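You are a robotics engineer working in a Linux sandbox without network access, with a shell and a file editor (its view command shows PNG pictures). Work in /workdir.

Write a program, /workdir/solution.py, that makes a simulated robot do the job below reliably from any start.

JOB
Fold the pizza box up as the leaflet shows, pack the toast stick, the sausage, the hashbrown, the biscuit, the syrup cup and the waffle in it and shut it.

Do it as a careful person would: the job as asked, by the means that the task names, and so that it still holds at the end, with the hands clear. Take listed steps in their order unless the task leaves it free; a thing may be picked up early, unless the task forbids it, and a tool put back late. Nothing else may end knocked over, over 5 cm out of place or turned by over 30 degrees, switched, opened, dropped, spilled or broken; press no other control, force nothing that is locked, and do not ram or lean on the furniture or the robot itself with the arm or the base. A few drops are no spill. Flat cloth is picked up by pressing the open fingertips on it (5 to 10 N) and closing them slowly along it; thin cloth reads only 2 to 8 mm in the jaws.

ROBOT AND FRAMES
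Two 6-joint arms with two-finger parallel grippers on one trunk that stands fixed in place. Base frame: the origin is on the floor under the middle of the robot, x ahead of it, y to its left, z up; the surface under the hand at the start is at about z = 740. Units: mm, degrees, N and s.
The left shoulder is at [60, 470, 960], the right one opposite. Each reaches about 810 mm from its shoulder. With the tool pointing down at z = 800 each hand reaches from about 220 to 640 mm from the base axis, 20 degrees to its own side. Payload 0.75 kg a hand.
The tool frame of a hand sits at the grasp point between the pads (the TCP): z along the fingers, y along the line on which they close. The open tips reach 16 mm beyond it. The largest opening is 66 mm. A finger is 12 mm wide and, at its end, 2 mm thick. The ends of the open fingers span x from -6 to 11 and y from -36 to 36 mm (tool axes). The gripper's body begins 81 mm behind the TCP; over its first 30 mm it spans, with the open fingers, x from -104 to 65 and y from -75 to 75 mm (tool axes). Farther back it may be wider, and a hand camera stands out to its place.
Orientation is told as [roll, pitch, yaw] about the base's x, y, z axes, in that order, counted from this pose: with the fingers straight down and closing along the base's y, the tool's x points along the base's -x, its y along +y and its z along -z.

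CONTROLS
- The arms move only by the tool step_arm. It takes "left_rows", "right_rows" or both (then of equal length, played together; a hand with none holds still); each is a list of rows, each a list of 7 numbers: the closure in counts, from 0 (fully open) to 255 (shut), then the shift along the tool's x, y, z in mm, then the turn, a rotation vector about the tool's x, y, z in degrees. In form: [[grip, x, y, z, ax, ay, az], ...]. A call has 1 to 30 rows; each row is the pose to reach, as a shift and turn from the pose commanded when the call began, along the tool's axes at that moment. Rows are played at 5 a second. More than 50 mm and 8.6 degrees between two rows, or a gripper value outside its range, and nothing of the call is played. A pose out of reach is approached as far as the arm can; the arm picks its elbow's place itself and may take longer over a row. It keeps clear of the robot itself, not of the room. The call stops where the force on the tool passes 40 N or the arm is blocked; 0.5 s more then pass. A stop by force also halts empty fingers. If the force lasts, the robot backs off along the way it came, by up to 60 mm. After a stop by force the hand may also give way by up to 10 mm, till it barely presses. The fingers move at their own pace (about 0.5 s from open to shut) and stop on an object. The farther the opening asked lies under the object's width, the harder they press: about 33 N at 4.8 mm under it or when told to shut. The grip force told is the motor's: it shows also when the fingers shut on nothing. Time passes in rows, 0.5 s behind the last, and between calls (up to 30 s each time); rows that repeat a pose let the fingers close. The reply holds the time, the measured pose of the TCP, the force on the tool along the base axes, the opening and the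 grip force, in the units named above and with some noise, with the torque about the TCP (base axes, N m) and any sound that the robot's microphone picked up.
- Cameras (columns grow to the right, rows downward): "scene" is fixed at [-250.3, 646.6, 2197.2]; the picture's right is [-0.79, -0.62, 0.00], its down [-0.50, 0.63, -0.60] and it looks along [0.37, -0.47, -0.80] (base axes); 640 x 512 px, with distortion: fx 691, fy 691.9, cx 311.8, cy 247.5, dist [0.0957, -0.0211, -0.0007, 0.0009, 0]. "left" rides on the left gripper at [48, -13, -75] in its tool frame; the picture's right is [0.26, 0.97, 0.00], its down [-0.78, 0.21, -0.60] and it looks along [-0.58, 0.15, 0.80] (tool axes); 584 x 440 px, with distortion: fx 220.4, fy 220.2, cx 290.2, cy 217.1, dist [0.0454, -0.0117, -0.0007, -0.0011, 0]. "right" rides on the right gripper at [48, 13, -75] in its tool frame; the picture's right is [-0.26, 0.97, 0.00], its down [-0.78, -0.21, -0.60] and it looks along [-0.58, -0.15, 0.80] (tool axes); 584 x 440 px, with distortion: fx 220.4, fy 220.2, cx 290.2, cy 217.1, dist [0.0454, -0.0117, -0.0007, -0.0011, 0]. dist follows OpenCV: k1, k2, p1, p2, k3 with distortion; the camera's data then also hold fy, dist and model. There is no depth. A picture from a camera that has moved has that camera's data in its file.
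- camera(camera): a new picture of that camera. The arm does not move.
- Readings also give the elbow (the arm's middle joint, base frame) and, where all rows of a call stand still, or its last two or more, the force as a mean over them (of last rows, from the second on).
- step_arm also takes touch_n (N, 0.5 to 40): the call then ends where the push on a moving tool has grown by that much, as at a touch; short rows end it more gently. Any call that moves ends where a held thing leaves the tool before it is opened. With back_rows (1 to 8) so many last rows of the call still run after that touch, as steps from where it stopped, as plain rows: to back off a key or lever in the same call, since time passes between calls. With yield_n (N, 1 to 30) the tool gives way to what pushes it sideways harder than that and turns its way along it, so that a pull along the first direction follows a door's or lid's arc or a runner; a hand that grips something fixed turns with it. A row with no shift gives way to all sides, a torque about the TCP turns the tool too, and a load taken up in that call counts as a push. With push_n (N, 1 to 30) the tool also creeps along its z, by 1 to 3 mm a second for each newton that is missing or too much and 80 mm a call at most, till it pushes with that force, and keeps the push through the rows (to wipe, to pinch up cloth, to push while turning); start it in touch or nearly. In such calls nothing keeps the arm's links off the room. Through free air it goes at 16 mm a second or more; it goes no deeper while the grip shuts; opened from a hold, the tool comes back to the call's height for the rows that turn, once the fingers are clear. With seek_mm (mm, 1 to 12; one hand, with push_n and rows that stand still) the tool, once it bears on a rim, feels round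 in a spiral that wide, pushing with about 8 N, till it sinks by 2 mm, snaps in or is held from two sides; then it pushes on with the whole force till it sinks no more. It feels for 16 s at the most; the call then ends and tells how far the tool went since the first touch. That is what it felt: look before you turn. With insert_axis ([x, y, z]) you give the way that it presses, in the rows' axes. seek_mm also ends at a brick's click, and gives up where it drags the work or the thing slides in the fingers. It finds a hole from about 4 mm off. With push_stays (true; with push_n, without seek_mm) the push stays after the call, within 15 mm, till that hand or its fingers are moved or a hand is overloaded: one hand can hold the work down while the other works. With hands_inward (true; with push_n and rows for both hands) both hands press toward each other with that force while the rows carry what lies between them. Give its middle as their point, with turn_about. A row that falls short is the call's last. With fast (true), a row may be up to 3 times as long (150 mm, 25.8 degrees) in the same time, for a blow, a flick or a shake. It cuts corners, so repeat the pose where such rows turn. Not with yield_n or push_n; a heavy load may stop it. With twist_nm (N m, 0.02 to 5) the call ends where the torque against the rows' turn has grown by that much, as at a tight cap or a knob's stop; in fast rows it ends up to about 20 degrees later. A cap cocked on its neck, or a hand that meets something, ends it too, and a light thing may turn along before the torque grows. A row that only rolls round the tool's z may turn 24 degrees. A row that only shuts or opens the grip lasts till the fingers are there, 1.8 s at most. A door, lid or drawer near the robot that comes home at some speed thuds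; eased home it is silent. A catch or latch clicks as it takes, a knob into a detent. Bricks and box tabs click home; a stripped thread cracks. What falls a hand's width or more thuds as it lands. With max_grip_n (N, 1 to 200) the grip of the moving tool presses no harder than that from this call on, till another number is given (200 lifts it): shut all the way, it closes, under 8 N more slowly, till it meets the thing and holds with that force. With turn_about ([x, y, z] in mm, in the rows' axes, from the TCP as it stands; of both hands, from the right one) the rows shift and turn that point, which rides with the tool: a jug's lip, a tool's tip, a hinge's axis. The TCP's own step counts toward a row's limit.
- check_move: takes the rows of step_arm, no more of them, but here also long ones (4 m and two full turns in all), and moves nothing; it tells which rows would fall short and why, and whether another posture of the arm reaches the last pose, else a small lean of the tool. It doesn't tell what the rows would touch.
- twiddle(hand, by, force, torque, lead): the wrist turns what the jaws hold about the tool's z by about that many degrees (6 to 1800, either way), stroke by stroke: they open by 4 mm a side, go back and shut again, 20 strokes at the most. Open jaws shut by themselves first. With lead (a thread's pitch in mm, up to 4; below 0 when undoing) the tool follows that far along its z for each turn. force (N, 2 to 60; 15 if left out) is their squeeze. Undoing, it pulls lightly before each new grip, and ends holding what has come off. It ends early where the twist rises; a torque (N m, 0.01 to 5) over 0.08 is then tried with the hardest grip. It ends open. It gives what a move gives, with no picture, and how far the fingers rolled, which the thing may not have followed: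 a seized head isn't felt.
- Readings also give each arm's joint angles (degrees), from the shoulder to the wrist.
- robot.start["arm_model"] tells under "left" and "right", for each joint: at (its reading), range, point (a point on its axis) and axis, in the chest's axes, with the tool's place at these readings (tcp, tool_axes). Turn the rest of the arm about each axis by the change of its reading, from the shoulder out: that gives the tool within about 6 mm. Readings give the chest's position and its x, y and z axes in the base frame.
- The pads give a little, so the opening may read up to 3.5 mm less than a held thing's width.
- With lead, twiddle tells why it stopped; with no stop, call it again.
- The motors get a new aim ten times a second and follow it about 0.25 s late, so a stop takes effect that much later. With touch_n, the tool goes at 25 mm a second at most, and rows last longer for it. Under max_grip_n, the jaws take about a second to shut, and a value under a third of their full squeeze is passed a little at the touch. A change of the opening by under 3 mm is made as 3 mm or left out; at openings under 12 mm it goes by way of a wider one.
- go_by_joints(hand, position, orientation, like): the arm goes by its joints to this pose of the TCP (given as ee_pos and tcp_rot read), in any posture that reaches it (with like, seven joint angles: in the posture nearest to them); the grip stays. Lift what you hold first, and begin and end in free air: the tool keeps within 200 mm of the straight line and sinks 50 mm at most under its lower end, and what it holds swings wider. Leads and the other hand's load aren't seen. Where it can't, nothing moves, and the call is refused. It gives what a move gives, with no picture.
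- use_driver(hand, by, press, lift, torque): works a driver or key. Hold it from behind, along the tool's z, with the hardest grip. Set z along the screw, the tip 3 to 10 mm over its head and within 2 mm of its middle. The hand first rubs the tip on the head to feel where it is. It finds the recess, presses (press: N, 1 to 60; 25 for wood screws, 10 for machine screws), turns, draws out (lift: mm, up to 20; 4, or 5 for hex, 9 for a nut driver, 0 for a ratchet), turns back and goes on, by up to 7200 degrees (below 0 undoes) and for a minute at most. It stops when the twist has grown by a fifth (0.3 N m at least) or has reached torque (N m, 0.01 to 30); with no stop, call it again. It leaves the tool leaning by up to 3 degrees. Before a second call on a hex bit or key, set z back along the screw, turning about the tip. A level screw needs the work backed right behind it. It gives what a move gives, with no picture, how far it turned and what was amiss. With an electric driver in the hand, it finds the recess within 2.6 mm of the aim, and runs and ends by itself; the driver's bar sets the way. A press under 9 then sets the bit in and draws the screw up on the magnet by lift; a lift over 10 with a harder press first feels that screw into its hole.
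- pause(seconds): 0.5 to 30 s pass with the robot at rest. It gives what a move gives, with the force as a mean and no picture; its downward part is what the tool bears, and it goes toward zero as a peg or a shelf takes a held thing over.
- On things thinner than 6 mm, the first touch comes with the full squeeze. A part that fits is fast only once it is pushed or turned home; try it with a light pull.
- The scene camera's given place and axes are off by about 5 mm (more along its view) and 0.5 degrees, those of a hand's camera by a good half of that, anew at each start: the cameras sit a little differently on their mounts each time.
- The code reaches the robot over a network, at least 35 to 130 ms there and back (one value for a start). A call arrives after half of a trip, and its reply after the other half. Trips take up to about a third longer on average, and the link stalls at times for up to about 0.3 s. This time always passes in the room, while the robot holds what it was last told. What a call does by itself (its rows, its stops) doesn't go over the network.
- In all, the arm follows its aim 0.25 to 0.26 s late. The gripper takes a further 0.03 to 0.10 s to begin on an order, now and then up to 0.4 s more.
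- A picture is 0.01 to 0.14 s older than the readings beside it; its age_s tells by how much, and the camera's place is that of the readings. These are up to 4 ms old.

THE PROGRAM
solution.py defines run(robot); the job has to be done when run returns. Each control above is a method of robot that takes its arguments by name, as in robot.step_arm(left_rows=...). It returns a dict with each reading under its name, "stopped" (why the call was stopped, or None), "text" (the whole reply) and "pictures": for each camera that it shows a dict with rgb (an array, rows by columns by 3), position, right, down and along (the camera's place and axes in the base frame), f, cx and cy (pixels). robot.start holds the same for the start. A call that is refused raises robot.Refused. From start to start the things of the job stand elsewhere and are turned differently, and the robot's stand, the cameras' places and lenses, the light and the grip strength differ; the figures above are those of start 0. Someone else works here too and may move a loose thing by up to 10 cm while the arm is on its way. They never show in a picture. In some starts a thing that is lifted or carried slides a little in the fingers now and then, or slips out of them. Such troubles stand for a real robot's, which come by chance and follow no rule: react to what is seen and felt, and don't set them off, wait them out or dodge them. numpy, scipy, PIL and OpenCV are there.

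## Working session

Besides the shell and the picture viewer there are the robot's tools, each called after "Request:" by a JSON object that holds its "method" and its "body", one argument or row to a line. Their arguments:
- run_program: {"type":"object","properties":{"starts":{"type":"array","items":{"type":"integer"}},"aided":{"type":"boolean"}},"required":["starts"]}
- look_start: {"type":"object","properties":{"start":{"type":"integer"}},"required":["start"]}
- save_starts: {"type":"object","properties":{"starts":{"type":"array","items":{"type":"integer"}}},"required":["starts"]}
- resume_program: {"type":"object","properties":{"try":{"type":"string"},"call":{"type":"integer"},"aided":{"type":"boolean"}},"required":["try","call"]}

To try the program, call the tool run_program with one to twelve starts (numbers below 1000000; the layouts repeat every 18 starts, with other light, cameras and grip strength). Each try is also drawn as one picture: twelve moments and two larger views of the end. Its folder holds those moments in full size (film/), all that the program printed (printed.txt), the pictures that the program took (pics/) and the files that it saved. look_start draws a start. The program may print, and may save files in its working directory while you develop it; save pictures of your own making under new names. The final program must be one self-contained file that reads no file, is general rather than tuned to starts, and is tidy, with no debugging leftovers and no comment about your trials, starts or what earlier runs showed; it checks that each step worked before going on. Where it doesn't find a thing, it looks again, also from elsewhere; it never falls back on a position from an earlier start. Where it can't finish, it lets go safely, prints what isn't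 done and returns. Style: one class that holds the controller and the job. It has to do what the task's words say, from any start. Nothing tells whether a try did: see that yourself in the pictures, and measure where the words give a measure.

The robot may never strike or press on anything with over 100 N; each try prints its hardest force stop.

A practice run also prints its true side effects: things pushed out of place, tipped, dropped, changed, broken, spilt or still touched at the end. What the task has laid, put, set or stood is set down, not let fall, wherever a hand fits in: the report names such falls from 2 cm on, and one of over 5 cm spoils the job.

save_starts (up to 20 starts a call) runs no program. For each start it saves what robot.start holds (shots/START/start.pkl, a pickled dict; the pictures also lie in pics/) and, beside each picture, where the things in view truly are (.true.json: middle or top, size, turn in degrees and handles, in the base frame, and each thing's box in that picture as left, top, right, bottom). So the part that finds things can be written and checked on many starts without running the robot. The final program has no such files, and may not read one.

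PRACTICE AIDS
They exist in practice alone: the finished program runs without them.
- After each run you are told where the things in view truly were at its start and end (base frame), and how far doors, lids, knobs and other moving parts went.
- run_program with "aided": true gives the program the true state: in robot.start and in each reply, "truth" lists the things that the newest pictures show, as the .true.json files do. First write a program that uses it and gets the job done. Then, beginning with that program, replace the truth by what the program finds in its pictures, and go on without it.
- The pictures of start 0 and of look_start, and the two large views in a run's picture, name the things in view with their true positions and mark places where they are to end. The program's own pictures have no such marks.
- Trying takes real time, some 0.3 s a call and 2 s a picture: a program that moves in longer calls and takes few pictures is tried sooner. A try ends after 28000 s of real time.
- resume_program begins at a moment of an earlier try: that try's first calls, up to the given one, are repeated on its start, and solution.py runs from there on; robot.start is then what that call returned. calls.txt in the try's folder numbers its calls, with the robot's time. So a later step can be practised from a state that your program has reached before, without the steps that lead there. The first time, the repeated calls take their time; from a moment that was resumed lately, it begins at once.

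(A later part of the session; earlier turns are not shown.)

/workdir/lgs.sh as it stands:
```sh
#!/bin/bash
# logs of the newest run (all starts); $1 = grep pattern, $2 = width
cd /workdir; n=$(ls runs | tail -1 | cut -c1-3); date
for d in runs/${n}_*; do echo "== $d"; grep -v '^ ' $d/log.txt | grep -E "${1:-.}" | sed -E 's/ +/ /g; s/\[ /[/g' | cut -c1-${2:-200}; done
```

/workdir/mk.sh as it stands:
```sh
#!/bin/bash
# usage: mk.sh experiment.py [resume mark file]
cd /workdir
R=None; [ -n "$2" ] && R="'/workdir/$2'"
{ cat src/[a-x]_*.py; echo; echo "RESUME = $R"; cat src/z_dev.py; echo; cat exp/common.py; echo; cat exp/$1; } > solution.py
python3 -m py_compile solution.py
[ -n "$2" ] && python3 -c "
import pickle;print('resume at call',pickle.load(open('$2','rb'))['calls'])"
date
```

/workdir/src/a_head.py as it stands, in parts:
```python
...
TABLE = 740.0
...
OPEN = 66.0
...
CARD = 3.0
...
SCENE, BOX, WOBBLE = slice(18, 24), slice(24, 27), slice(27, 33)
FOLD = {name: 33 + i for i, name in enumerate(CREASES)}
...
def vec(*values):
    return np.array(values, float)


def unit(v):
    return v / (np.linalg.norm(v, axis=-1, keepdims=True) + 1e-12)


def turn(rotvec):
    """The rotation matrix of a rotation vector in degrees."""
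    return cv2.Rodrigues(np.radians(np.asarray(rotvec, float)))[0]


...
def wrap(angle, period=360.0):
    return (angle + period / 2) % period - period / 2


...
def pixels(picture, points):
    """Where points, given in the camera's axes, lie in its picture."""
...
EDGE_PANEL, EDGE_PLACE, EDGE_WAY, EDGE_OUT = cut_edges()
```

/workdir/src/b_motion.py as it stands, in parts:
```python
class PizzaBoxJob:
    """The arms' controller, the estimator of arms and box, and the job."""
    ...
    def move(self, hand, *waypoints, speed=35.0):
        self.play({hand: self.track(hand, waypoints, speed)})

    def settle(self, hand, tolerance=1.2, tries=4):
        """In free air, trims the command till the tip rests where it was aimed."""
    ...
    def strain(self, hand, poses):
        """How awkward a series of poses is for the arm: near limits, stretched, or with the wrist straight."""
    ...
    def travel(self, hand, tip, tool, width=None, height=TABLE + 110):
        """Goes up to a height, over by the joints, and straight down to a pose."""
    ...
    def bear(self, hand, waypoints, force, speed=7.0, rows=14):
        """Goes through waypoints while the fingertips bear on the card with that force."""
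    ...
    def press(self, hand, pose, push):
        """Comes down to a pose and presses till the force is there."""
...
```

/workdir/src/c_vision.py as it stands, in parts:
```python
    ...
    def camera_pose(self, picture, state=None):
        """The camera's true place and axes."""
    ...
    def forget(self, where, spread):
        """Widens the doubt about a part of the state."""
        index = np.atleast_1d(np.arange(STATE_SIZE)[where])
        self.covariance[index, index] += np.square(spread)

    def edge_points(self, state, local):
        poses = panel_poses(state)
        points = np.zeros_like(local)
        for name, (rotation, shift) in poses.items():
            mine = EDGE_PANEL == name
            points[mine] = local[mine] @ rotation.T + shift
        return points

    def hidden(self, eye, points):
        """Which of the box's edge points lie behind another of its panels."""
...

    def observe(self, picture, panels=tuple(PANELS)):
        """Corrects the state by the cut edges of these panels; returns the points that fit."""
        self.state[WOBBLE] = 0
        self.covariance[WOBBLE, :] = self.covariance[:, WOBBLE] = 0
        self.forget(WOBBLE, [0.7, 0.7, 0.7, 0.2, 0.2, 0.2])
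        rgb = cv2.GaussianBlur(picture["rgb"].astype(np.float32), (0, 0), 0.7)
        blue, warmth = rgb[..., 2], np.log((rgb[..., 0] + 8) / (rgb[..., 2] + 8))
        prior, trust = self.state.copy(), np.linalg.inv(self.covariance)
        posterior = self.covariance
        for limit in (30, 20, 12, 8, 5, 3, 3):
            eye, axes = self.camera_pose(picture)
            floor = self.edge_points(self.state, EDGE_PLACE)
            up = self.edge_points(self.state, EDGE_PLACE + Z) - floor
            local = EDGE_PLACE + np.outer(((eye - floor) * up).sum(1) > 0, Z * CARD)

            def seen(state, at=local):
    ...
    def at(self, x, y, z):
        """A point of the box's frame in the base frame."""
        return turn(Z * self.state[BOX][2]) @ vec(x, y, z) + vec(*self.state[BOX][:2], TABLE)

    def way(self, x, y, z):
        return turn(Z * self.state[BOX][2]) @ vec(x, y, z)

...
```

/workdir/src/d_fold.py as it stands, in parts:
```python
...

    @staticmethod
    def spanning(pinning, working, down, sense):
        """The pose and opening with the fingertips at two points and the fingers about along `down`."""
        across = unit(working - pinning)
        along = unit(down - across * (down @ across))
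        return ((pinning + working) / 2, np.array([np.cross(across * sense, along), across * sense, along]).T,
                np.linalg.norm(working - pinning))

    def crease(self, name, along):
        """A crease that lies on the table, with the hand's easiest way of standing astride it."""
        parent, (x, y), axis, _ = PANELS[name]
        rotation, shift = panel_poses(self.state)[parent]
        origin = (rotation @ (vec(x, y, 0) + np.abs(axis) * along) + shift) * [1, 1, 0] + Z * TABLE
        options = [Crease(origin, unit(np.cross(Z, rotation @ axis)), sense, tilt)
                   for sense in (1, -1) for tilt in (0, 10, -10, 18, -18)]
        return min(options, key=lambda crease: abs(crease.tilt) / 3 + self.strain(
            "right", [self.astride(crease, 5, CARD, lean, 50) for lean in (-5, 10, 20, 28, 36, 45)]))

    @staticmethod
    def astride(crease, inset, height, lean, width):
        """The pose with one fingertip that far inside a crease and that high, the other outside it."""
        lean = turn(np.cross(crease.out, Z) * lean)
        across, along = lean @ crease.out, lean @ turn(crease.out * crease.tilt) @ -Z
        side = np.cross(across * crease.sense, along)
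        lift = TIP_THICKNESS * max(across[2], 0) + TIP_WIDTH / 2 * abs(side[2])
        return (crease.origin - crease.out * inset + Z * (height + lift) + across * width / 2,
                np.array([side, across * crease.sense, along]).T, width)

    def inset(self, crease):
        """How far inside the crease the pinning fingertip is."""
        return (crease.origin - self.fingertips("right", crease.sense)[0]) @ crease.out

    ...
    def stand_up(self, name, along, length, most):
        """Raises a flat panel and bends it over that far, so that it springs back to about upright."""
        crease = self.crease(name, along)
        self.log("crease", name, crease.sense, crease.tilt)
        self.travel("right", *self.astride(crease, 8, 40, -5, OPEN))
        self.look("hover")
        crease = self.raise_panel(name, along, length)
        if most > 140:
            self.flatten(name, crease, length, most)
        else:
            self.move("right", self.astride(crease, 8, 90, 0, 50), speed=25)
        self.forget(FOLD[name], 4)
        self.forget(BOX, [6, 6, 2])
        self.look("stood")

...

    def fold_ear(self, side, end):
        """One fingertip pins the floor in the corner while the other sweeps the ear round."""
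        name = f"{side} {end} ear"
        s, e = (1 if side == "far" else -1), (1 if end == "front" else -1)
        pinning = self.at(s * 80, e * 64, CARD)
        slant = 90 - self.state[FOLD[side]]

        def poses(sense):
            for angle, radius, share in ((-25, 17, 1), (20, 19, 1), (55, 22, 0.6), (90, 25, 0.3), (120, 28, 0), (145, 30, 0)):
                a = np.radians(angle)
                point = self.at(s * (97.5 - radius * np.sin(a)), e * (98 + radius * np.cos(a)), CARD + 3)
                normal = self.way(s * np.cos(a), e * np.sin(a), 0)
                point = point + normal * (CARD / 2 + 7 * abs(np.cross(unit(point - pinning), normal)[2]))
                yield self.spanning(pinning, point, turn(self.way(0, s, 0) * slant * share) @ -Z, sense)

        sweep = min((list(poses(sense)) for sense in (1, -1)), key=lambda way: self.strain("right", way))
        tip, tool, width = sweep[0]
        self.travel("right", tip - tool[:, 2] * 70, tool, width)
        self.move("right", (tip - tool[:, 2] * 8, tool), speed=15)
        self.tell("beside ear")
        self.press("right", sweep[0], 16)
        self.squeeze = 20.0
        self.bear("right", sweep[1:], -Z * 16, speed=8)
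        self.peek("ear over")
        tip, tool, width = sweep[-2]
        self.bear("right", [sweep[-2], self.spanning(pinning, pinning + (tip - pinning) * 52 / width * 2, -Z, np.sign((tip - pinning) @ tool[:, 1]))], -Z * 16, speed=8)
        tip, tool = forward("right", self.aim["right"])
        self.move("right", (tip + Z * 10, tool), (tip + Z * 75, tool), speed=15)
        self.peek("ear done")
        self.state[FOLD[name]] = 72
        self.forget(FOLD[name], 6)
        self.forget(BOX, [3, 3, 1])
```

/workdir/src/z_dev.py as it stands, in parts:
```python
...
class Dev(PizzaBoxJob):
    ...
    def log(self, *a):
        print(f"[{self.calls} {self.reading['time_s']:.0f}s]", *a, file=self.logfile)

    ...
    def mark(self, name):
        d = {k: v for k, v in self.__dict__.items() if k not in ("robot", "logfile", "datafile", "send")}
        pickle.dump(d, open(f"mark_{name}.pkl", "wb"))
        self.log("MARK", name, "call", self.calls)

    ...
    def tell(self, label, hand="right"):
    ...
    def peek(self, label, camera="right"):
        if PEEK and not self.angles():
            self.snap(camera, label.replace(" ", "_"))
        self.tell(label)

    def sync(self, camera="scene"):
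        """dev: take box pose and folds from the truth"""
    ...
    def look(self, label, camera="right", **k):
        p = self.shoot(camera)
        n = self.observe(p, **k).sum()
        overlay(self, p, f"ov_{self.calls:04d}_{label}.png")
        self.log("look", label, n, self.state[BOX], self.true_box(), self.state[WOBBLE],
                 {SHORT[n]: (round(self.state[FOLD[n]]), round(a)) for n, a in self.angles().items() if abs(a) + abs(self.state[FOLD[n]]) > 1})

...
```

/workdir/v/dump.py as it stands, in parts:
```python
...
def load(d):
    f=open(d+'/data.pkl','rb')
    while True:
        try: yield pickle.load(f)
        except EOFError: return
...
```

View /workdir/runs/028_start8/film.png

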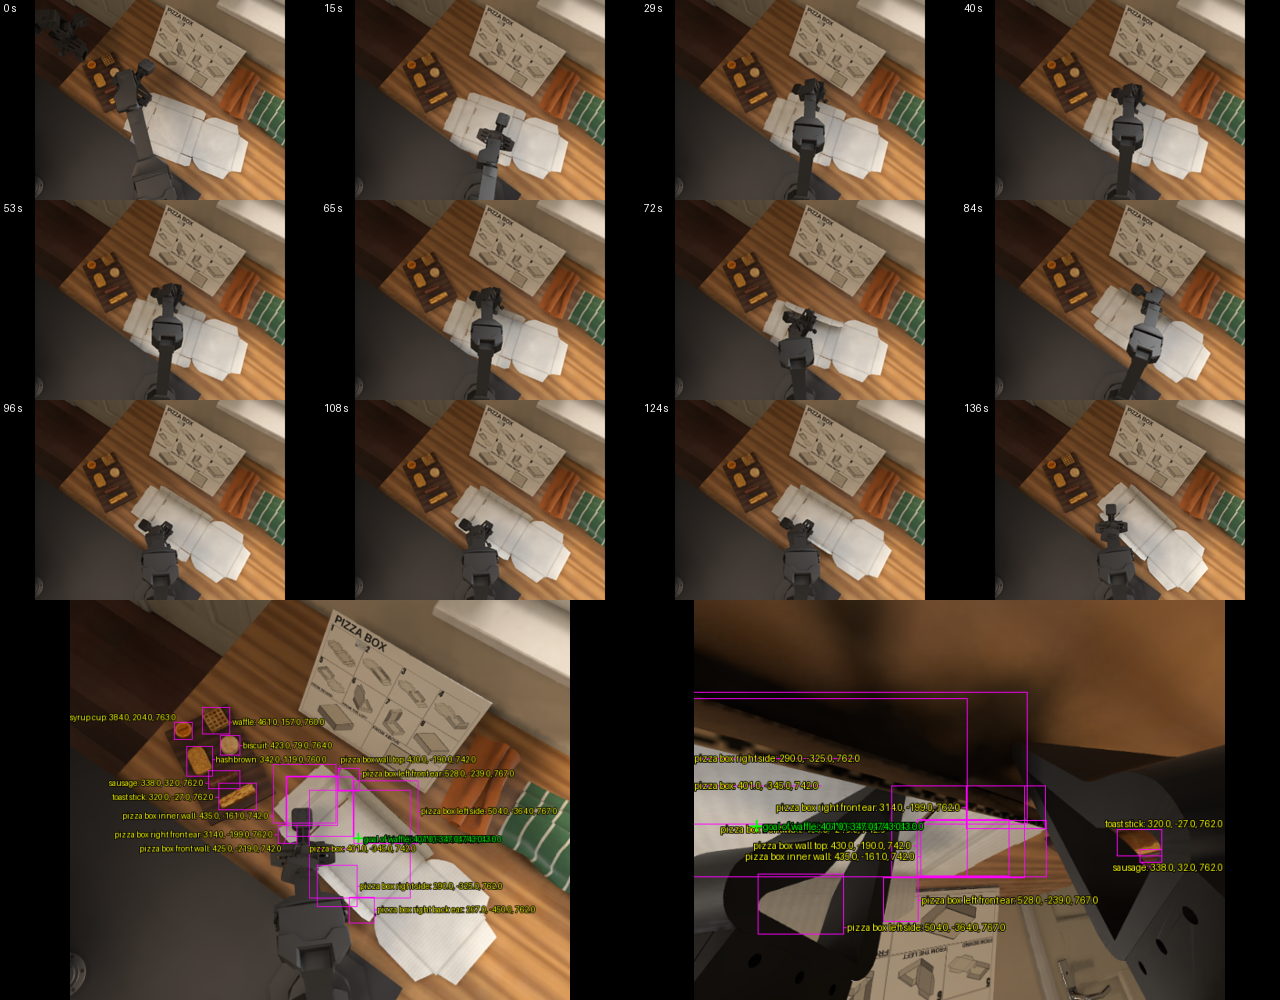

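```bash
cd /workdir; python3 - <<'E'
s=open('src/d_fold.py').read()
d=s.index('    def fold_ear')
s=s[:d]+'''    def fold_ear(self, side, end):
        """One fingertip pins the floor near the corner while the hand turns and shuts the ear against it."""
        name = f"{side} {end} ear"
        s, e = (1 if side == "far" else -1), (1 if end == "front" else -1)

        def pose(heading, width, sense, height=0.0, slant=0.0):
            across = self.way(-s * np.sin(np.radians(heading)), e * np.cos(np.radians(heading)), 0.05)
            pinning = self.at(s * 76, e * 66, CARD + height)
            return self.spanning(pinning, pinning + unit(across) * width, self.way(-s * slant, 0, -1), sense)

        sweep = ((-27, 60), (-8, 53), (14, 35), (33, 18), (52, CARD + 2))
        sense = min((1, -1), key=lambda sense: self.strain(
            "right", [pose(heading, width, sense) for heading, width in ((-58, OPEN),) + sweep]))
        self.travel("right", *pose(-58, OPEN, sense, 62))
        self.settle("right")
        self.move("right", pose(-58, OPEN, sense, 8), speed=14)
        self.tell("beside ear")
        self.press("right", pose(-58, OPEN, sense), 15)
        self.tell("pinned")
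        self.squeeze = 20.0
        self.bear("right", [pose(heading, width, sense) for heading, width in sweep[:3]], -Z * 15)
        self.peek("ear half")
        self.bear("right", [pose(heading, width, sense) for heading, width in sweep[3:]], -Z * 15)
        self.peek("ear over")
        self.bear("right", [pose(45, 30, sense), pose(40, OPEN, sense)], -Z * 12, speed=9)
        self.peek("ear free")
        self.move("right", pose(40, OPEN, sense, 10), pose(40, OPEN, sense, 100), speed=25)
        self.state[FOLD[name]] = 70
        self.forget(FOLD[name], 6)
        self.forget(BOX, [3, 3, 1])
'''
open('src/d_fold.py','w').write(s)
E
cat > exp/e10.py <<'E'
def experiment(j):
    for side, end in (("near", "front"), ("near", "back"), ("far", "back"), ("far", "front")):
        j.fold_ear(side, end)
        j.look("ear")
        j.mark(side + end)
E
./mk.sh e10.py runs/028_start8/mark_sides.pkl
```

```text
resume at call 71
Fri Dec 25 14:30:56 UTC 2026
```

Request:
{"method": "resume_program", "body": {
  "try": "028_start8",
  "call": 71,
  "aided": true
}}

```text
start 8: the program ran to its end; ended at 201 s after 39 calls; force stops 0; side effects: none; picture: runs/029_start8/film.png
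truly, at the start (base frame, mm): pizza box middle [347.0, -325.0, 741.0], turned -166.0 degrees; toast stick middle [320.0, -27.0, 762.0], turned -24.0 degrees; pizza box inside top [347.0, -327.0, 743.0], turned -166.0 degrees; sausage middle [338.0, 32.0, 762.0], turned -29.0 degrees; hashbrown middle [342.0, 119.0, 760.0], turned 62.0 degrees; biscuit middle [423.0, 79.0, 764.0], turned -26.0 degrees; syrup cup middle [384.0, 204.0, 763.0], turned -26.0 degrees; waffle middle [461.0, 157.0, 760.0], turned -23.0 degrees; serving board middle [371.0, 76.0, 746.0], turned -26.0 degrees; pizza box wall top middle [309.0, -172.0, 741.0], turned to -0.0 degrees (shut 90.0, open 0.0); pizza box front wall middle [316.0, -201.0, 741.0], turned to -0.0 degrees (shut 90.0, open 0.0); pizza box inner wall middle [302.0, -143.0, 741.0], turned to 0.0 degrees (shut 90.0, open 0.0); pizza box right front ear middle [197.0, -231.0, 741.0], turned to -0.0 degrees (shut 90.0, open 0.0); pizza box left front ear middle [436.0, -172.0, 741.0], turned to -0.0 degrees (shut 90.0, open 0.0); pizza box right side middle [227.0, -355.0, 741.0], turned to 0.0 degrees (shut 90.0, open 0.0); pizza box left side middle [466.0, -296.0, 741.0], turned to 0.0 degrees (shut 90.0, open 0.0)
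truly, at the end (base frame, mm): pizza box middle [397.0, -322.0, 741.0], turned -180.0 degrees; toast stick middle [320.0, -27.0, 762.0], turned -24.0 degrees; sausage middle [338.0, 32.0, 762.0], turned -29.0 degrees; hashbrown middle [342.0, 119.0, 760.0], turned 62.0 degrees; biscuit middle [423.0, 79.0, 764.0], turned -26.0 degrees; syrup cup middle [384.0, 204.0, 763.0], turned -26.0 degrees; waffle middle [461.0, 157.0, 760.0], turned -23.0 degrees; pizza box left front ear middle [476.0, -216.0, 776.0], turned to 74.5 degrees (shut 90.0, open 0.0); pizza box left side middle [503.0, -322.0, 767.0], turned to 69.6 degrees (shut 90.0, open 0.0); pizza box front wall middle [397.0, -194.0, 742.0], turned to 0.1 degrees (shut 90.0, open 0.0); pizza box wall top middle [397.0, -164.0, 742.0], turned to -0.1 degrees (shut 90.0, open 0.0); pizza box right front ear middle [315.0, -214.0, 776.0], turned to 68.7 degrees (shut 90.0, open 0.0); pizza box inner wall middle [396.0, -135.0, 742.0], turned to -0.1 degrees (shut 90.0, open 0.0); pizza box right side middle [290.0, -322.0, 766.0], turned to 67.3 degrees (shut 90.0, open 0.0); pizza box left back ear middle [479.0, -433.0, 776.0], turned to 64.2 degrees (shut 90.0, open 0.0); pizza box back wall middle [398.0, -450.0, 741.0], turned to 0.0 degrees (shut 90.0, open 0.0)
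truly, parts that move: pizza box wall top turns from 90 (shut) to 0 (open) degrees: -0 at the start, -0.1 to -0 on the way, -0.1 at the end; pizza box front wall turns from 90 (shut) to 0 (open) degrees: -0 at the start, -0 to 0.8 on the way, 0.1 at the end; pizza box inner wall turns from 90 (shut) to 0 (open) degrees: 0 at the start, -0.1 to 0 on the way, -0.1 at the end; pizza box right front ear turns from 90 (shut) to 0 (open) degrees: -0 at the start, -0 to 133.1 on the way, 68.7 at the end; pizza box left front ear turns from 90 (shut) to 0 (open) degrees: -0 at the start, -0.8 to 139.6 on the way, 74.5 at the end; pizza box right side turns from 90 (shut) to 0 (open) degrees: 0 at the start, 0 to 131.2 on the way, 67.3 at the end; pizza box left side turns from 90 (shut) to 0 (open) degrees: 0 at the start, 0 to 78.6 on the way, 69.6 at the end; pizza box left back ear turns from 90 (shut) to 0 (open) degrees: -1 at the start, -1 to 125.7 on the way, 64.2 at the end
```

```bash
cd /workdir; ./lgs.sh . 220 | grep -v -E 'obs|array'; tail -2 runs/028_start8/calls.txt
```

```text
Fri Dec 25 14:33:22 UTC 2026
== runs/029_start8
[73 132s] beside ear tip [-103.8 83.6 13. ] err [0.2 0.1 0.4] w 65.9 gf 0.0 F [-0.7 -0.4 -1.1] box (400, -330, 742, 2, 0) FFE=-1 near=68 far=72
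[74 134s] pinned tip [-104.1 82.7 5. ] err [-0.1 -0.8 0.4] w 65.5 gf 0.0 F [-2. -1.5 17.6] box (400, -330, 741, 2, 0) FFE=-1 near=68 far=72
[75 137s] ear half tip [-70.9 84. 4.5] err [0.9 1. 0.6] w 35.1 gf 0.0 F [1.3 -0. 8. ] box (400, -328, 741, 2, 0) NFE=92 FFE=-1 near=77 far=72
[76 140s] ear over tip [-72.6 68.8 4. ] err [1.5 1.2 0.9] w 7.0 gf 23.4 F [-1.2 -1.7 15.5] box (399, -328, 743, 1, 1) front=1 NFE=133 FFE=-1 near=67 far=72
[77 142s] ear free tip [-62.5 83.7 3.7] err [-7.7 -7.5 -0.9] w 65.9 gf 0.4 F [-8.6 -6.8 25.7] box (393, -333, 741, 2, 0) NFE=70 FFE=-1 near=67 far=72
[79 144s] look ear 190 [393.2 -332. 2.3] [395. -332. 2.] [0.3 0. 0. -0. -0.1 0. ] {'NFE': (70, 70), 'near': (67, 67), 'far': (74, 72)}
[79 144s] MARK nearfront call 79
[82 150s] beside ear tip [-105.7 -84.4 12. ] err [-1.7 -0.9 -0.7] w 65.9 gf 0.0 F [-1.1 -0.2 -0.4] box (395, -332, 741, 2, 0) NFE=70 near=67 far=72 FBE=-1
[84 152s] pinned tip [-106.3 -84.1 4.5] err [-2.3 -0.6 -0.2] w 65.1 gf 0.1 F [-2.5 -0.6 17.1] box (395, -332, 741, 2, 0) NFE=70 near=67 far=72 FBE=-1
[85 155s] ear half tip [-73.4 -88.8 3.7] err [-1.6 -5.8 -0.2] w 34.0 gf 0.1 F [-1. -5.2 16.5] box (395, -334, 741, 3, 0) NFE=70 near=78 far=72 FBE=-1
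[86 158s] ear over tip [-74.8 -74.1 3.3] err [-0.8 -6.6 0.2] w 5.2 gf 26.7 F [-1.2 -2.9 13. ] box (390, -330, 743, 5, 1) NFE=70 near=68 far=72 back=1 FBE=-1
[87 160s] ear free tip [-63.3 -85.3 4. ] err [-8.5 6. -0.7] w 65.9 gf 0.0 F [-6.9 3.9 19.7] box (383, -321, 741, 5, 0) NFE=69 near=68 far=72 FBE=-1
[89 162s] look ear 22 [389.5 -331.3 2.1] [385. -322. 5.] [0.2 -0. 0.1 -0. -0. -0. ] {'NFE': (70, 69), 'near': (67, 68), 'far': (74, 72), 'NBE': (73, 70)}
[89 162s] MARK nearback call 89
[94 170s] beside ear tip [103.2 -83.6 11.5] err [-0.7 -0.2 -1.2] w 65.9 gf 0.1 F [-3. 0. -0.7] box (385, -322, 741, 5, 0) FFE=-1 near=68 far=72 NBE=70 FBE=-1
[95 171s] pinned tip [102. -83.8 3.7] err [-2. -0.3 -0.9] w 65.9 gf 0.0 F [-4.2 -1. 17.1] box (385, -322, 741, 5, 0) FFE=-1 near=68 far=72 NBE=70 FBE=-1
[96 175s] ear half tip [69.9 -85.3 3.5] err [-1.9 -2.3 -0.3] w 33.7 gf 0.0 F [-3.7 -1.3 11.3] box (387, -325, 741, 5, 0) FFE=-1 near=68 far=78 NBE=70 FBE=82
[97 177s] ear over tip [72.8 -70.4 3. ] err [-1.3 -2.9 -0.2] w 6.3 gf 15.2 F [0.6 -0.6 16.9] box (393, -319, 743, 0, 1) FFE=-1 near=68 far=73 NBE=70 back=1 FBE=126
[98 179s] ear free tip [56.1 -88.7 4. ] err [1.3 2.5 -0.6] w 65.9 gf 0.1 F [3.3 1.6 7.5] box (395, -315, 741, 0, 0) near=67 far=72 NBE=69 FBE=65
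[100 181s] look ear 39 [391. -332.2 0.8] [394. -315. 0.] [-0.1 0. 0. 0. 0. 0. ] {'near': (67, 67), 'far': (74, 72), 'NBE': (73, 69), 'FBE': (70, 65)}
[100 181s] MARK farback call 100
[104 188s] beside ear tip [103.4 84.3 11.5] err [-0.6 0.9 -1.2] w 65.9 gf 0.0 F [0.9 -0.9 -0.5] box (394, -315, 741, 0, 0) NFE=69 FFE=-1 near=67 far=72 FBE=65
[105 190s] pinned tip [101.5 83.1 4.3] err [-2.5 -0.4 -0.3] w 65.9 gf 0.0 F [-2.6 -0.1 16.6] box (394, -315, 741, 0, 0) NFE=69 FFE=-1 near=67 far=72 FBE=65
[106 194s] ear half tip [70.4 86.5 3.9] err [-1.4 3.6 0. ] w 34.4 gf 0.5 F [-0.7 1.8 10.3] box (393, -317, 741, 1, 0) NFE=69 FFE=108 near=67 far=79 FBE=65
[107 196s] ear over tip [69.8 74. 3. ] err [-4.2 6.5 -0.1] w 5.9 gf 4.0 F [-0.2 2.5 17.6] box (393, -317, 741, 1, 0) NFE=69 FFE=140 near=67 far=71 FBE=64
[108 198s] ear free tip [60.1 86.8 4.5] err [5.3 -4.4 -0.2] w 65.9 gf 0.0 F [3.5 -0.1 10.9] box (397, -322, 741, 0, 0) NFE=69 FFE=74 near=67 far=70 FBE=64
[110 200s] look ear 71 [396.5 -324.4 0.4] [397. -322. 0.] [-0.2 -0.4 -0.6 -0.1 -0.1 0. ] {'NFE': (70, 69), 'FFE': (73, 74), 'near': (67, 67), 'far': (73, 70), 'FBE': (70, 64)}
[110 200s] MARK farfront call 110
[110 200s] MARK end call 110
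74 134.8 s step_arm
75 136.0 s step_arm
```

```bash
cd /workdir; python3 - <<'E'
s=open('src/c_vision.py').read()
a=s.index('    def observe(')
s=s[:a]+'''    @staticmethod
    def tints(picture):
        """The picture's blue, in which card is bright, and its warmth, in which wood is."""
        rgb = cv2.GaussianBlur(picture["rgb"].astype(np.float32), (0, 0), 0.7)
        return rgb[..., 2], np.log((rgb[..., 0] + 8) / (rgb[..., 2] + 8))

    def search(self, picture, reach=28.0, swing=9.0):
        """Moves the box's estimate to where its outline best parts card from wood."""
        blue, warmth = self.tints(picture)
        card, wood = (warmth < 0.42) & (blue > 55), warmth > 0.55
        eye, axes = self.camera_pose(picture)
        points = self.edge_points(self.state, EDGE_PLACE + Z * CARD / 2)
        out = self.edge_points(self.state, EDGE_PLACE + Z * CARD / 2 + EDGE_OUT) - points
        pick = np.flatnonzero(~self.hidden(eye, points))[::2]
        margin = (2.5 + 2 * np.linalg.norm(points - eye, axis=1) / picture["f"])[:, None]
        steps = np.arange(-reach, reach + 0.1, 4.0)
        shifts = np.stack(np.meshgrid(steps, steps, [0.0]), -1).reshape(-1, 1, 3)
        middle, best = self.at(0, 0, 0), (-1,)
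        for yaw in np.arange(-swing, swing + 0.1, 1.5):
            agree = 1
            for mask, side in ((card, -1), (wood, 1)):
                ahead = (((points + side * margin * out)[pick] - middle) @ turn(Z * yaw).T + middle + shifts - eye) @ axes
                spot = np.round(pixels(picture, ahead)).astype(int)
                inside = np.all((spot >= 0) & (spot < mask.shape[::-1]), -1) & (np.hypot(ahead[..., 0], ahead[..., 1]) < 1.9 * ahead[..., 2])
                spot[~inside] = 0
                agree = agree * (mask[spot[..., 1], spot[..., 0]] & inside)
            score = agree.sum(1) * (1 - 0.1 * (np.linalg.norm(shifts[:, 0], axis=1) / reach + abs(yaw) / swing))
            best = max(best, (score.max(), *shifts[score.argmax(), 0, :2], yaw))
        self.state[BOX] += best[1:]

'''+s[a:].replace('''        rgb = cv2.GaussianBlur(picture["rgb"].astype(np.float32), (0, 0), 0.7)
        blue, warmth = rgb[..., 2], np.log((rgb[..., 0] + 8) / (rgb[..., 2] + 8))
''','''        blue, warmth = self.tints(picture)
        if self.covariance[BOX, BOX][2, 2] > 1:
            self.search(picture)
''')
open('src/c_vision.py','w').write(s)
s=open('src/d_fold.py').read()
s=s.replace("self.forget(BOX, [3, 3, 1])","self.forget(BOX, [6, 6, 2])")
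s=s.replace('''        origin = (rotation @ (vec(x, y, 0) + np.abs(axis) * along) + shift) * [1, 1, 0] + Z * TABLE
''','''        y -= 3.4 * (name == "inner")
        origin = (rotation @ (vec(x, y, 0) + np.abs(axis) * along) + shift) * [1, 1, 0] + Z * TABLE
''')
open('src/d_fold.py','w').write(s)
E
cat > v/t8.py <<'E'
import sys,pickle,time,glob
exec(''.join(open('/workdir/src/'+f).read() for f in('a_head.py','b_motion.py','c_vision.py')))
np.set_printoptions(suppress=True,precision=1,linewidth=220)
class Rb: start={}
rng=np.random.default_rng(0)
for f in sorted(glob.glob('/workdir/runs/029*/shot*.pkl')+glob.glob('/workdir/runs/028*/shot*.pkl')+glob.glob('/workdir/runs/027*8/shot004*.pkl')):
    p,st,cov,cs,truth,calls=pickle.load(open(f,'rb'))
    t=truth['pizza box']; tb=vec(*t['centre'][:2],wrap(t['yaw']-180))
    out=[]
    for k in range(4):
        j=PizzaBoxJob(Rb()); j.state=st.copy(); j.covariance=cov.copy(); j.camera_shift=cs
        if k: j.state[BOX]=tb+rng.uniform(-1,1,3)*[22,22,7]
        j.forget(BOX,[6,6,2]); t0=time.time()
        n=j.observe(p).sum(); out.append(f"{n} {j.state[BOX]-tb}")
    print(f[-26:],*out,'%.2f'%(time.time()-t0))
E
python3 v/t8.py
cat > exp/e10.py <<'E'
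def experiment(j):
    j.stand_up("inner", 0, 53.5, 135)
    j.sync()
    j.mark("inner")
E
./mk.sh e10.py runs/029_start8/mark_farfront.pkl
```

```text
ns/027_start8/shot0043.pkl 92 [ 0.5 -1.8 -0.2] 93 [ 0.5 -1.8 -0.2] 90 [ 0.6 -1.8 -0.2] 93 [ 0.5 -1.8 -0.2] 0.30
ns/027_start8/shot0049.pkl 75 [-0.1 -1.2 -0.4] 75 [-0.2 -1.1 -0.5] 77 [-0.1 -1.5 -0.4] 73 [-0.1 -1.4 -0.4] 0.29
ns/028_start8/shot0051.pkl 101 [-1.5 -1.  -0.4] 101 [-1.5 -1.1 -0.4] 97 [-1.5 -0.9 -0.4] 97 [-1.6 -1.3 -0.4] 0.29
ns/028_start8/shot0071.pkl 114 [-0.1 -1.3 -0.3] 113 [-0.1 -1.2 -0.3] 115 [-0.2 -1.4 -0.3] 112 [-0.1 -1.4 -0.3] 0.30
ns/029_start8/shot0079.pkl 184 [-2.3 -0.1  0.3] 187 [-2.3 -0.   0.3] 185 [-2.3 -0.   0.3] 190 [-2.4 -0.   0.3] 0.29
ns/029_start8/shot0089.pkl 137 [-1.2 -3.1  0.1] 138 [-1.2 -3.5  0.2] 138 [-1.3 -2.9  0.1] 135 [-1.3 -3.3  0.1] 0.30
ns/029_start8/shot0100.pkl 133 [0.2 0.9 0.1] 136 [0.1 0.8 0.2] 132 [0.1 0.6 0.2] 137 [0.3 0.7 0.1] 0.32
ns/029_start8/shot0110.pkl 61 [ 0.6 -1.7  0. ] 60 [ 0.4 -1.6 -0. ] 62 [ 0.4 -1.6 -0. ] 62 [ 0.4 -1.7  0. ] 0.29
resume at call 110
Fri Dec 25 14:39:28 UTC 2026
```

Request:
{"method": "resume_program", "body": {
  "try": "029_start8",
  "call": 110,
  "aided": true
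}}

```text
start 8: the program ran to its end; ended at 253 s after 29 calls; force stops 0; side effects: none; picture: runs/030_start8/film.png
truly, at the start (base frame, mm): pizza box middle [347.0, -325.0, 741.0], turned -166.0 degrees; toast stick middle [320.0, -27.0, 762.0], turned -24.0 degrees; pizza box inside top [347.0, -327.0, 743.0], turned -166.0 degrees; sausage middle [338.0, 32.0, 762.0], turned -29.0 degrees; hashbrown middle [342.0, 119.0, 760.0], turned 62.0 degrees; biscuit middle [423.0, 79.0, 764.0], turned -26.0 degrees; syrup cup middle [384.0, 204.0, 763.0], turned -26.0 degrees; waffle middle [461.0, 157.0, 760.0], turned -23.0 degrees; serving board middle [371.0, 76.0, 746.0], turned -26.0 degrees; pizza box wall top middle [309.0, -172.0, 741.0], turned to -0.0 degrees (shut 90.0, open 0.0); pizza box front wall middle [316.0, -201.0, 741.0], turned to -0.0 degrees (shut 90.0, open 0.0); pizza box inner wall middle [302.0, -143.0, 741.0], turned to 0.0 degrees (shut 90.0, open 0.0); pizza box right front ear middle [197.0, -231.0, 741.0], turned to -0.0 degrees (shut 90.0, open 0.0); pizza box left front ear middle [436.0, -172.0, 741.0], turned to -0.0 degrees (shut 90.0, open 0.0); pizza box right side middle [227.0, -355.0, 741.0], turned to 0.0 degrees (shut 90.0, open 0.0); pizza box left side middle [466.0, -296.0, 741.0], turned to 0.0 degrees (shut 90.0, open 0.0)
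truly, at the end (base frame, mm): pizza box middle [395.0, -330.0, 742.0], turned -178.0 degrees; toast stick middle [320.0, -27.0, 762.0], turned -24.0 degrees; pizza box inside top [396.0, -332.0, 743.0], turned -178.0 degrees; sausage middle [338.0, 32.0, 762.0], turned -29.0 degrees; hashbrown middle [342.0, 119.0, 760.0], turned 62.0 degrees; biscuit middle [423.0, 79.0, 764.0], turned -26.0 degrees; syrup cup middle [384.0, 204.0, 763.0], turned -26.0 degrees; waffle middle [461.0, 157.0, 760.0], turned -23.0 degrees; pizza box inner wall middle [391.0, -165.0, 772.0], turned to 26.5 degrees (shut 90.0, open 0.0); pizza box wall top middle [391.0, -173.0, 744.0], turned to 50.2 degrees (shut 90.0, open 0.0); pizza box front wall middle [392.0, -202.0, 742.0], turned to -0.0 degrees (shut 90.0, open 0.0); pizza box left front ear middle [472.0, -222.0, 776.0], turned to 74.3 degrees (shut 90.0, open 0.0); pizza box right front ear middle [311.0, -224.0, 777.0], turned to 69.7 degrees (shut 90.0, open 0.0); pizza box left side middle [501.0, -327.0, 767.0], turned to 69.6 degrees (shut 90.0, open 0.0); pizza box right side middle [289.0, -333.0, 766.0], turned to 67.3 degrees (shut 90.0, open 0.0); serving board middle [371.0, 77.0, 746.0], turned -26.0 degrees
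truly, parts that move: pizza box wall top turns from 90 (shut) to 0 (open) degrees: -0 at the start, -0.1 to 99.5 on the way, 50.2 at the end; pizza box front wall turns from 90 (shut) to 0 (open) degrees: -0 at the start, -1.8 to 0.8 on the way, -0 at the end; pizza box inner wall turns from 90 (shut) to 0 (open) degrees: 0 at the start, -1.3 to 55.1 on the way, 26.5 at the end; pizza box right front ear turns from 90 (shut) to 0 (open) degrees: -0 at the start, -0 to 133.1 on the way, 69.7 at the end; pizza box left front ear turns from 90 (shut) to 0 (open) degrees: -0 at the start, -0.8 to 139.6 on the way, 74.3 at the end; pizza box right side turns from 90 (shut) to 0 (open) degrees: 0 at the start, 0 to 78.5 on the way, 67.3 at the end; pizza box left side turns from 90 (shut) to 0 (open) degrees: 0 at the start, 0 to 78.6 on the way, 69.6 at the end; pizza box right back ear turns from 90 (shut) to 0 (open) degrees: 0.1 at the start, 0.1 to 135.1 on the way, 69 at the end
```

```bash
cd /workdir; ./lgs.sh . 240 | grep -v -E 'obs|array'
```

```text
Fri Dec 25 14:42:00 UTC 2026
== runs/030_start8
[110 200s] crease inner 1 0
[112 204s] look hover 47 [395.8 -323.4 0.2] [397. -322. 0.] [0.1 -0.6 0.2 -0.1 -0. 0.1] {'NFE': (70, 69), 'FFE': (73, 74), 'near': (67, 67), 'far': (73, 70)}
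[115 208s] table 0.54 card 2.50 tip [0. 180.4 2.9] err [0. -2.1 -0.1] w 65.9 gf 0.1 F [1.6 0.8 16.7] box (397, -322, 741, 0, 0) NFE=69 FFE=74 near=67 far=70
[116 210s] pinch 64.0 inset 10.6 tip [0.1 179.2 1.9] err [0.1 -0.3 -0. ] w 63.6 gf 8.9 F [2.1 2.6 15.7] box (397, -322, 742, 0, 0) NFE=69 FFE=74 near=67 far=70
[117 212s] rolled 25 61.9 inset 11.3 tip [-0.9 174.6 16.2] err [-0.9 -0.9 -0.9] w 61.4 gf 6.1 F [1.6 2.9 19.9] box (397, -323, 741, 1, 0) top=17 inner=15 NFE=69 FFE=74 near=67 far=70
[119 216s] pinch 62.6 inset 10.4 tip [0. 179. 1.9] err [0. 0.3 -0.1] w 62.9 gf 9.4 F [2.7 4.8 17. ] box (397, -323, 741, 1, 0) top=2 inner=-1 NFE=69 FFE=74 near=67 far=70
[120 218s] rolled 46.0 57.6 inset 5.7 tip [-1.1 170.9 23.6] err [-1.1 3.5 -1.7] w 53.6 gf 10.1 F [3. 4.2 15.5] box (398, -325, 741, 1, 0) top=36 inner=14 NFE=69 FFE=74 near=67 far=70
[122 222s] pinch 57.9 inset 10.6 tip [0.4 174.8 1.8] err [0.4 -1.6 -0.3] w 54.8 gf 7.1 F [-0.6 1.5 19.1] box (398, -325, 742, 1, 0) top=13 inner=-1 NFE=69 FFE=74 near=67 far=70
[123 224s] rolled 46.0 46.9 inset 11.3 tip [0.7 164.9 22.6] err [0.7 1.2 1.1] w 52.2 gf 8.1 F [-4.8 -1.8 22.9] box (399, -326, 741, 1, 0) top=38 inner=24 NFE=69 FFE=74 near=67 far=70
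[125 228s] pinch 49.8 inset 11.0 tip [1.2 172.5 2. ] err [1.2 0.2 -0.2] w 51.1 gf 9.0 F [0.7 1.9 16.1] box (398, -326, 742, 1, 0) top=14 inner=7 NFE=69 FFE=74 near=67 far=70
[126 231s] rolled 46.0 42.5 inset 12.0 tip [1.5 162.9 21.6] err [1.5 0.6 1.6] w 48.5 gf 8.9 F [-2.2 0.2 20.2] box (398, -327, 741, 2, 0) top=37 inner=35 NFE=69 FFE=74 near=67 far=70
[128 235s] pinch 46.1 inset 11.3 tip [1.7 170.2 2.1] err [1.7 -0.3 -0.1] w 47.0 gf 5.8 F [2.4 3.2 14.7] box (398, -328, 742, 2, 0) top=15 inner=14 NFE=69 FFE=74 near=67 far=70
[129 237s] rolled 46.0 37.9 inset 11.8 tip [1.9 160.1 18.2] err [1.9 -0.5 -0.1] w 39.6 gf 4.9 F [-3.4 -3.7 20.4] box (398, -328, 742, 2, 0) top=33 inner=55 NFE=69 FFE=74 near=67 far=70
[131 241s] pinch 42.0 inset 11.6 tip [1.8 164.5 2.1] err [1.8 -3.9 -0.2] w 36.3 gf 4.0 F [-0.6 -0.5 20.1] box (397, -329, 742, 2, 0) top=16 inner=31 NFE=69 FFE=74 near=67 far=70
[132 243s] closed inset 12.1 tip [1.6 151. 2.6] err [1.6 -4.2 -0.1] w 10.4 gf 1.9 F [-0.3 -0.2 18. ] box (397, -328, 741, 2, 0) top=31 inner=48 NFE=69 FFE=74 near=67 far=70
[133 244s] shut inset 11.0 tip [1.7 149.6 3.5] err [1.7 0.6 0.5] w 5.2 gf 32.8 F [1.7 1.1 9.9] box (397, -328, 741, 2, 0) top=38 inner=51 NFE=69 FFE=74 near=67 far=70
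[134 247s] leant tip [2.1 155.7 6. ] err [2.1 -1.8 0.2] w 3.3 gf 33.4 F [-2.3 -3. 11.1] box (397, -327, 741, 2, 0) top=100 inner=42 NFE=80 FFE=80 near=67 far=70
[136 251s] raised tip [-0.7 174.3 5.7] err [-0.7 -0.7 -3. ] w 39.6 gf 0.0 F [-0.2 0.1 -0.9] box (395, -330, 742, 2, 0) top=50 inner=26 NFE=70 FFE=74 near=67 far=70
[138 253s] look stood 28 [403.9 -342.7 1. ] [395. -330. 2.] [-0. 0. 0. -0. -0. -0.] {'top': (0, 50), 'inner': (67, 26), 'NFE': (70, 70), 'FFE': (73, 74), 'near': (67, 67), 'far': (73, 70)}
[139 253s] sync [395. -333. 1.4] {'top': 50, 'inner': 26, 'NFE': 70, 'FFE': 74, 'near': 67, 'far': 70}
[139 253s] MARK inner call 139
[139 253s] MARK end call 139
```

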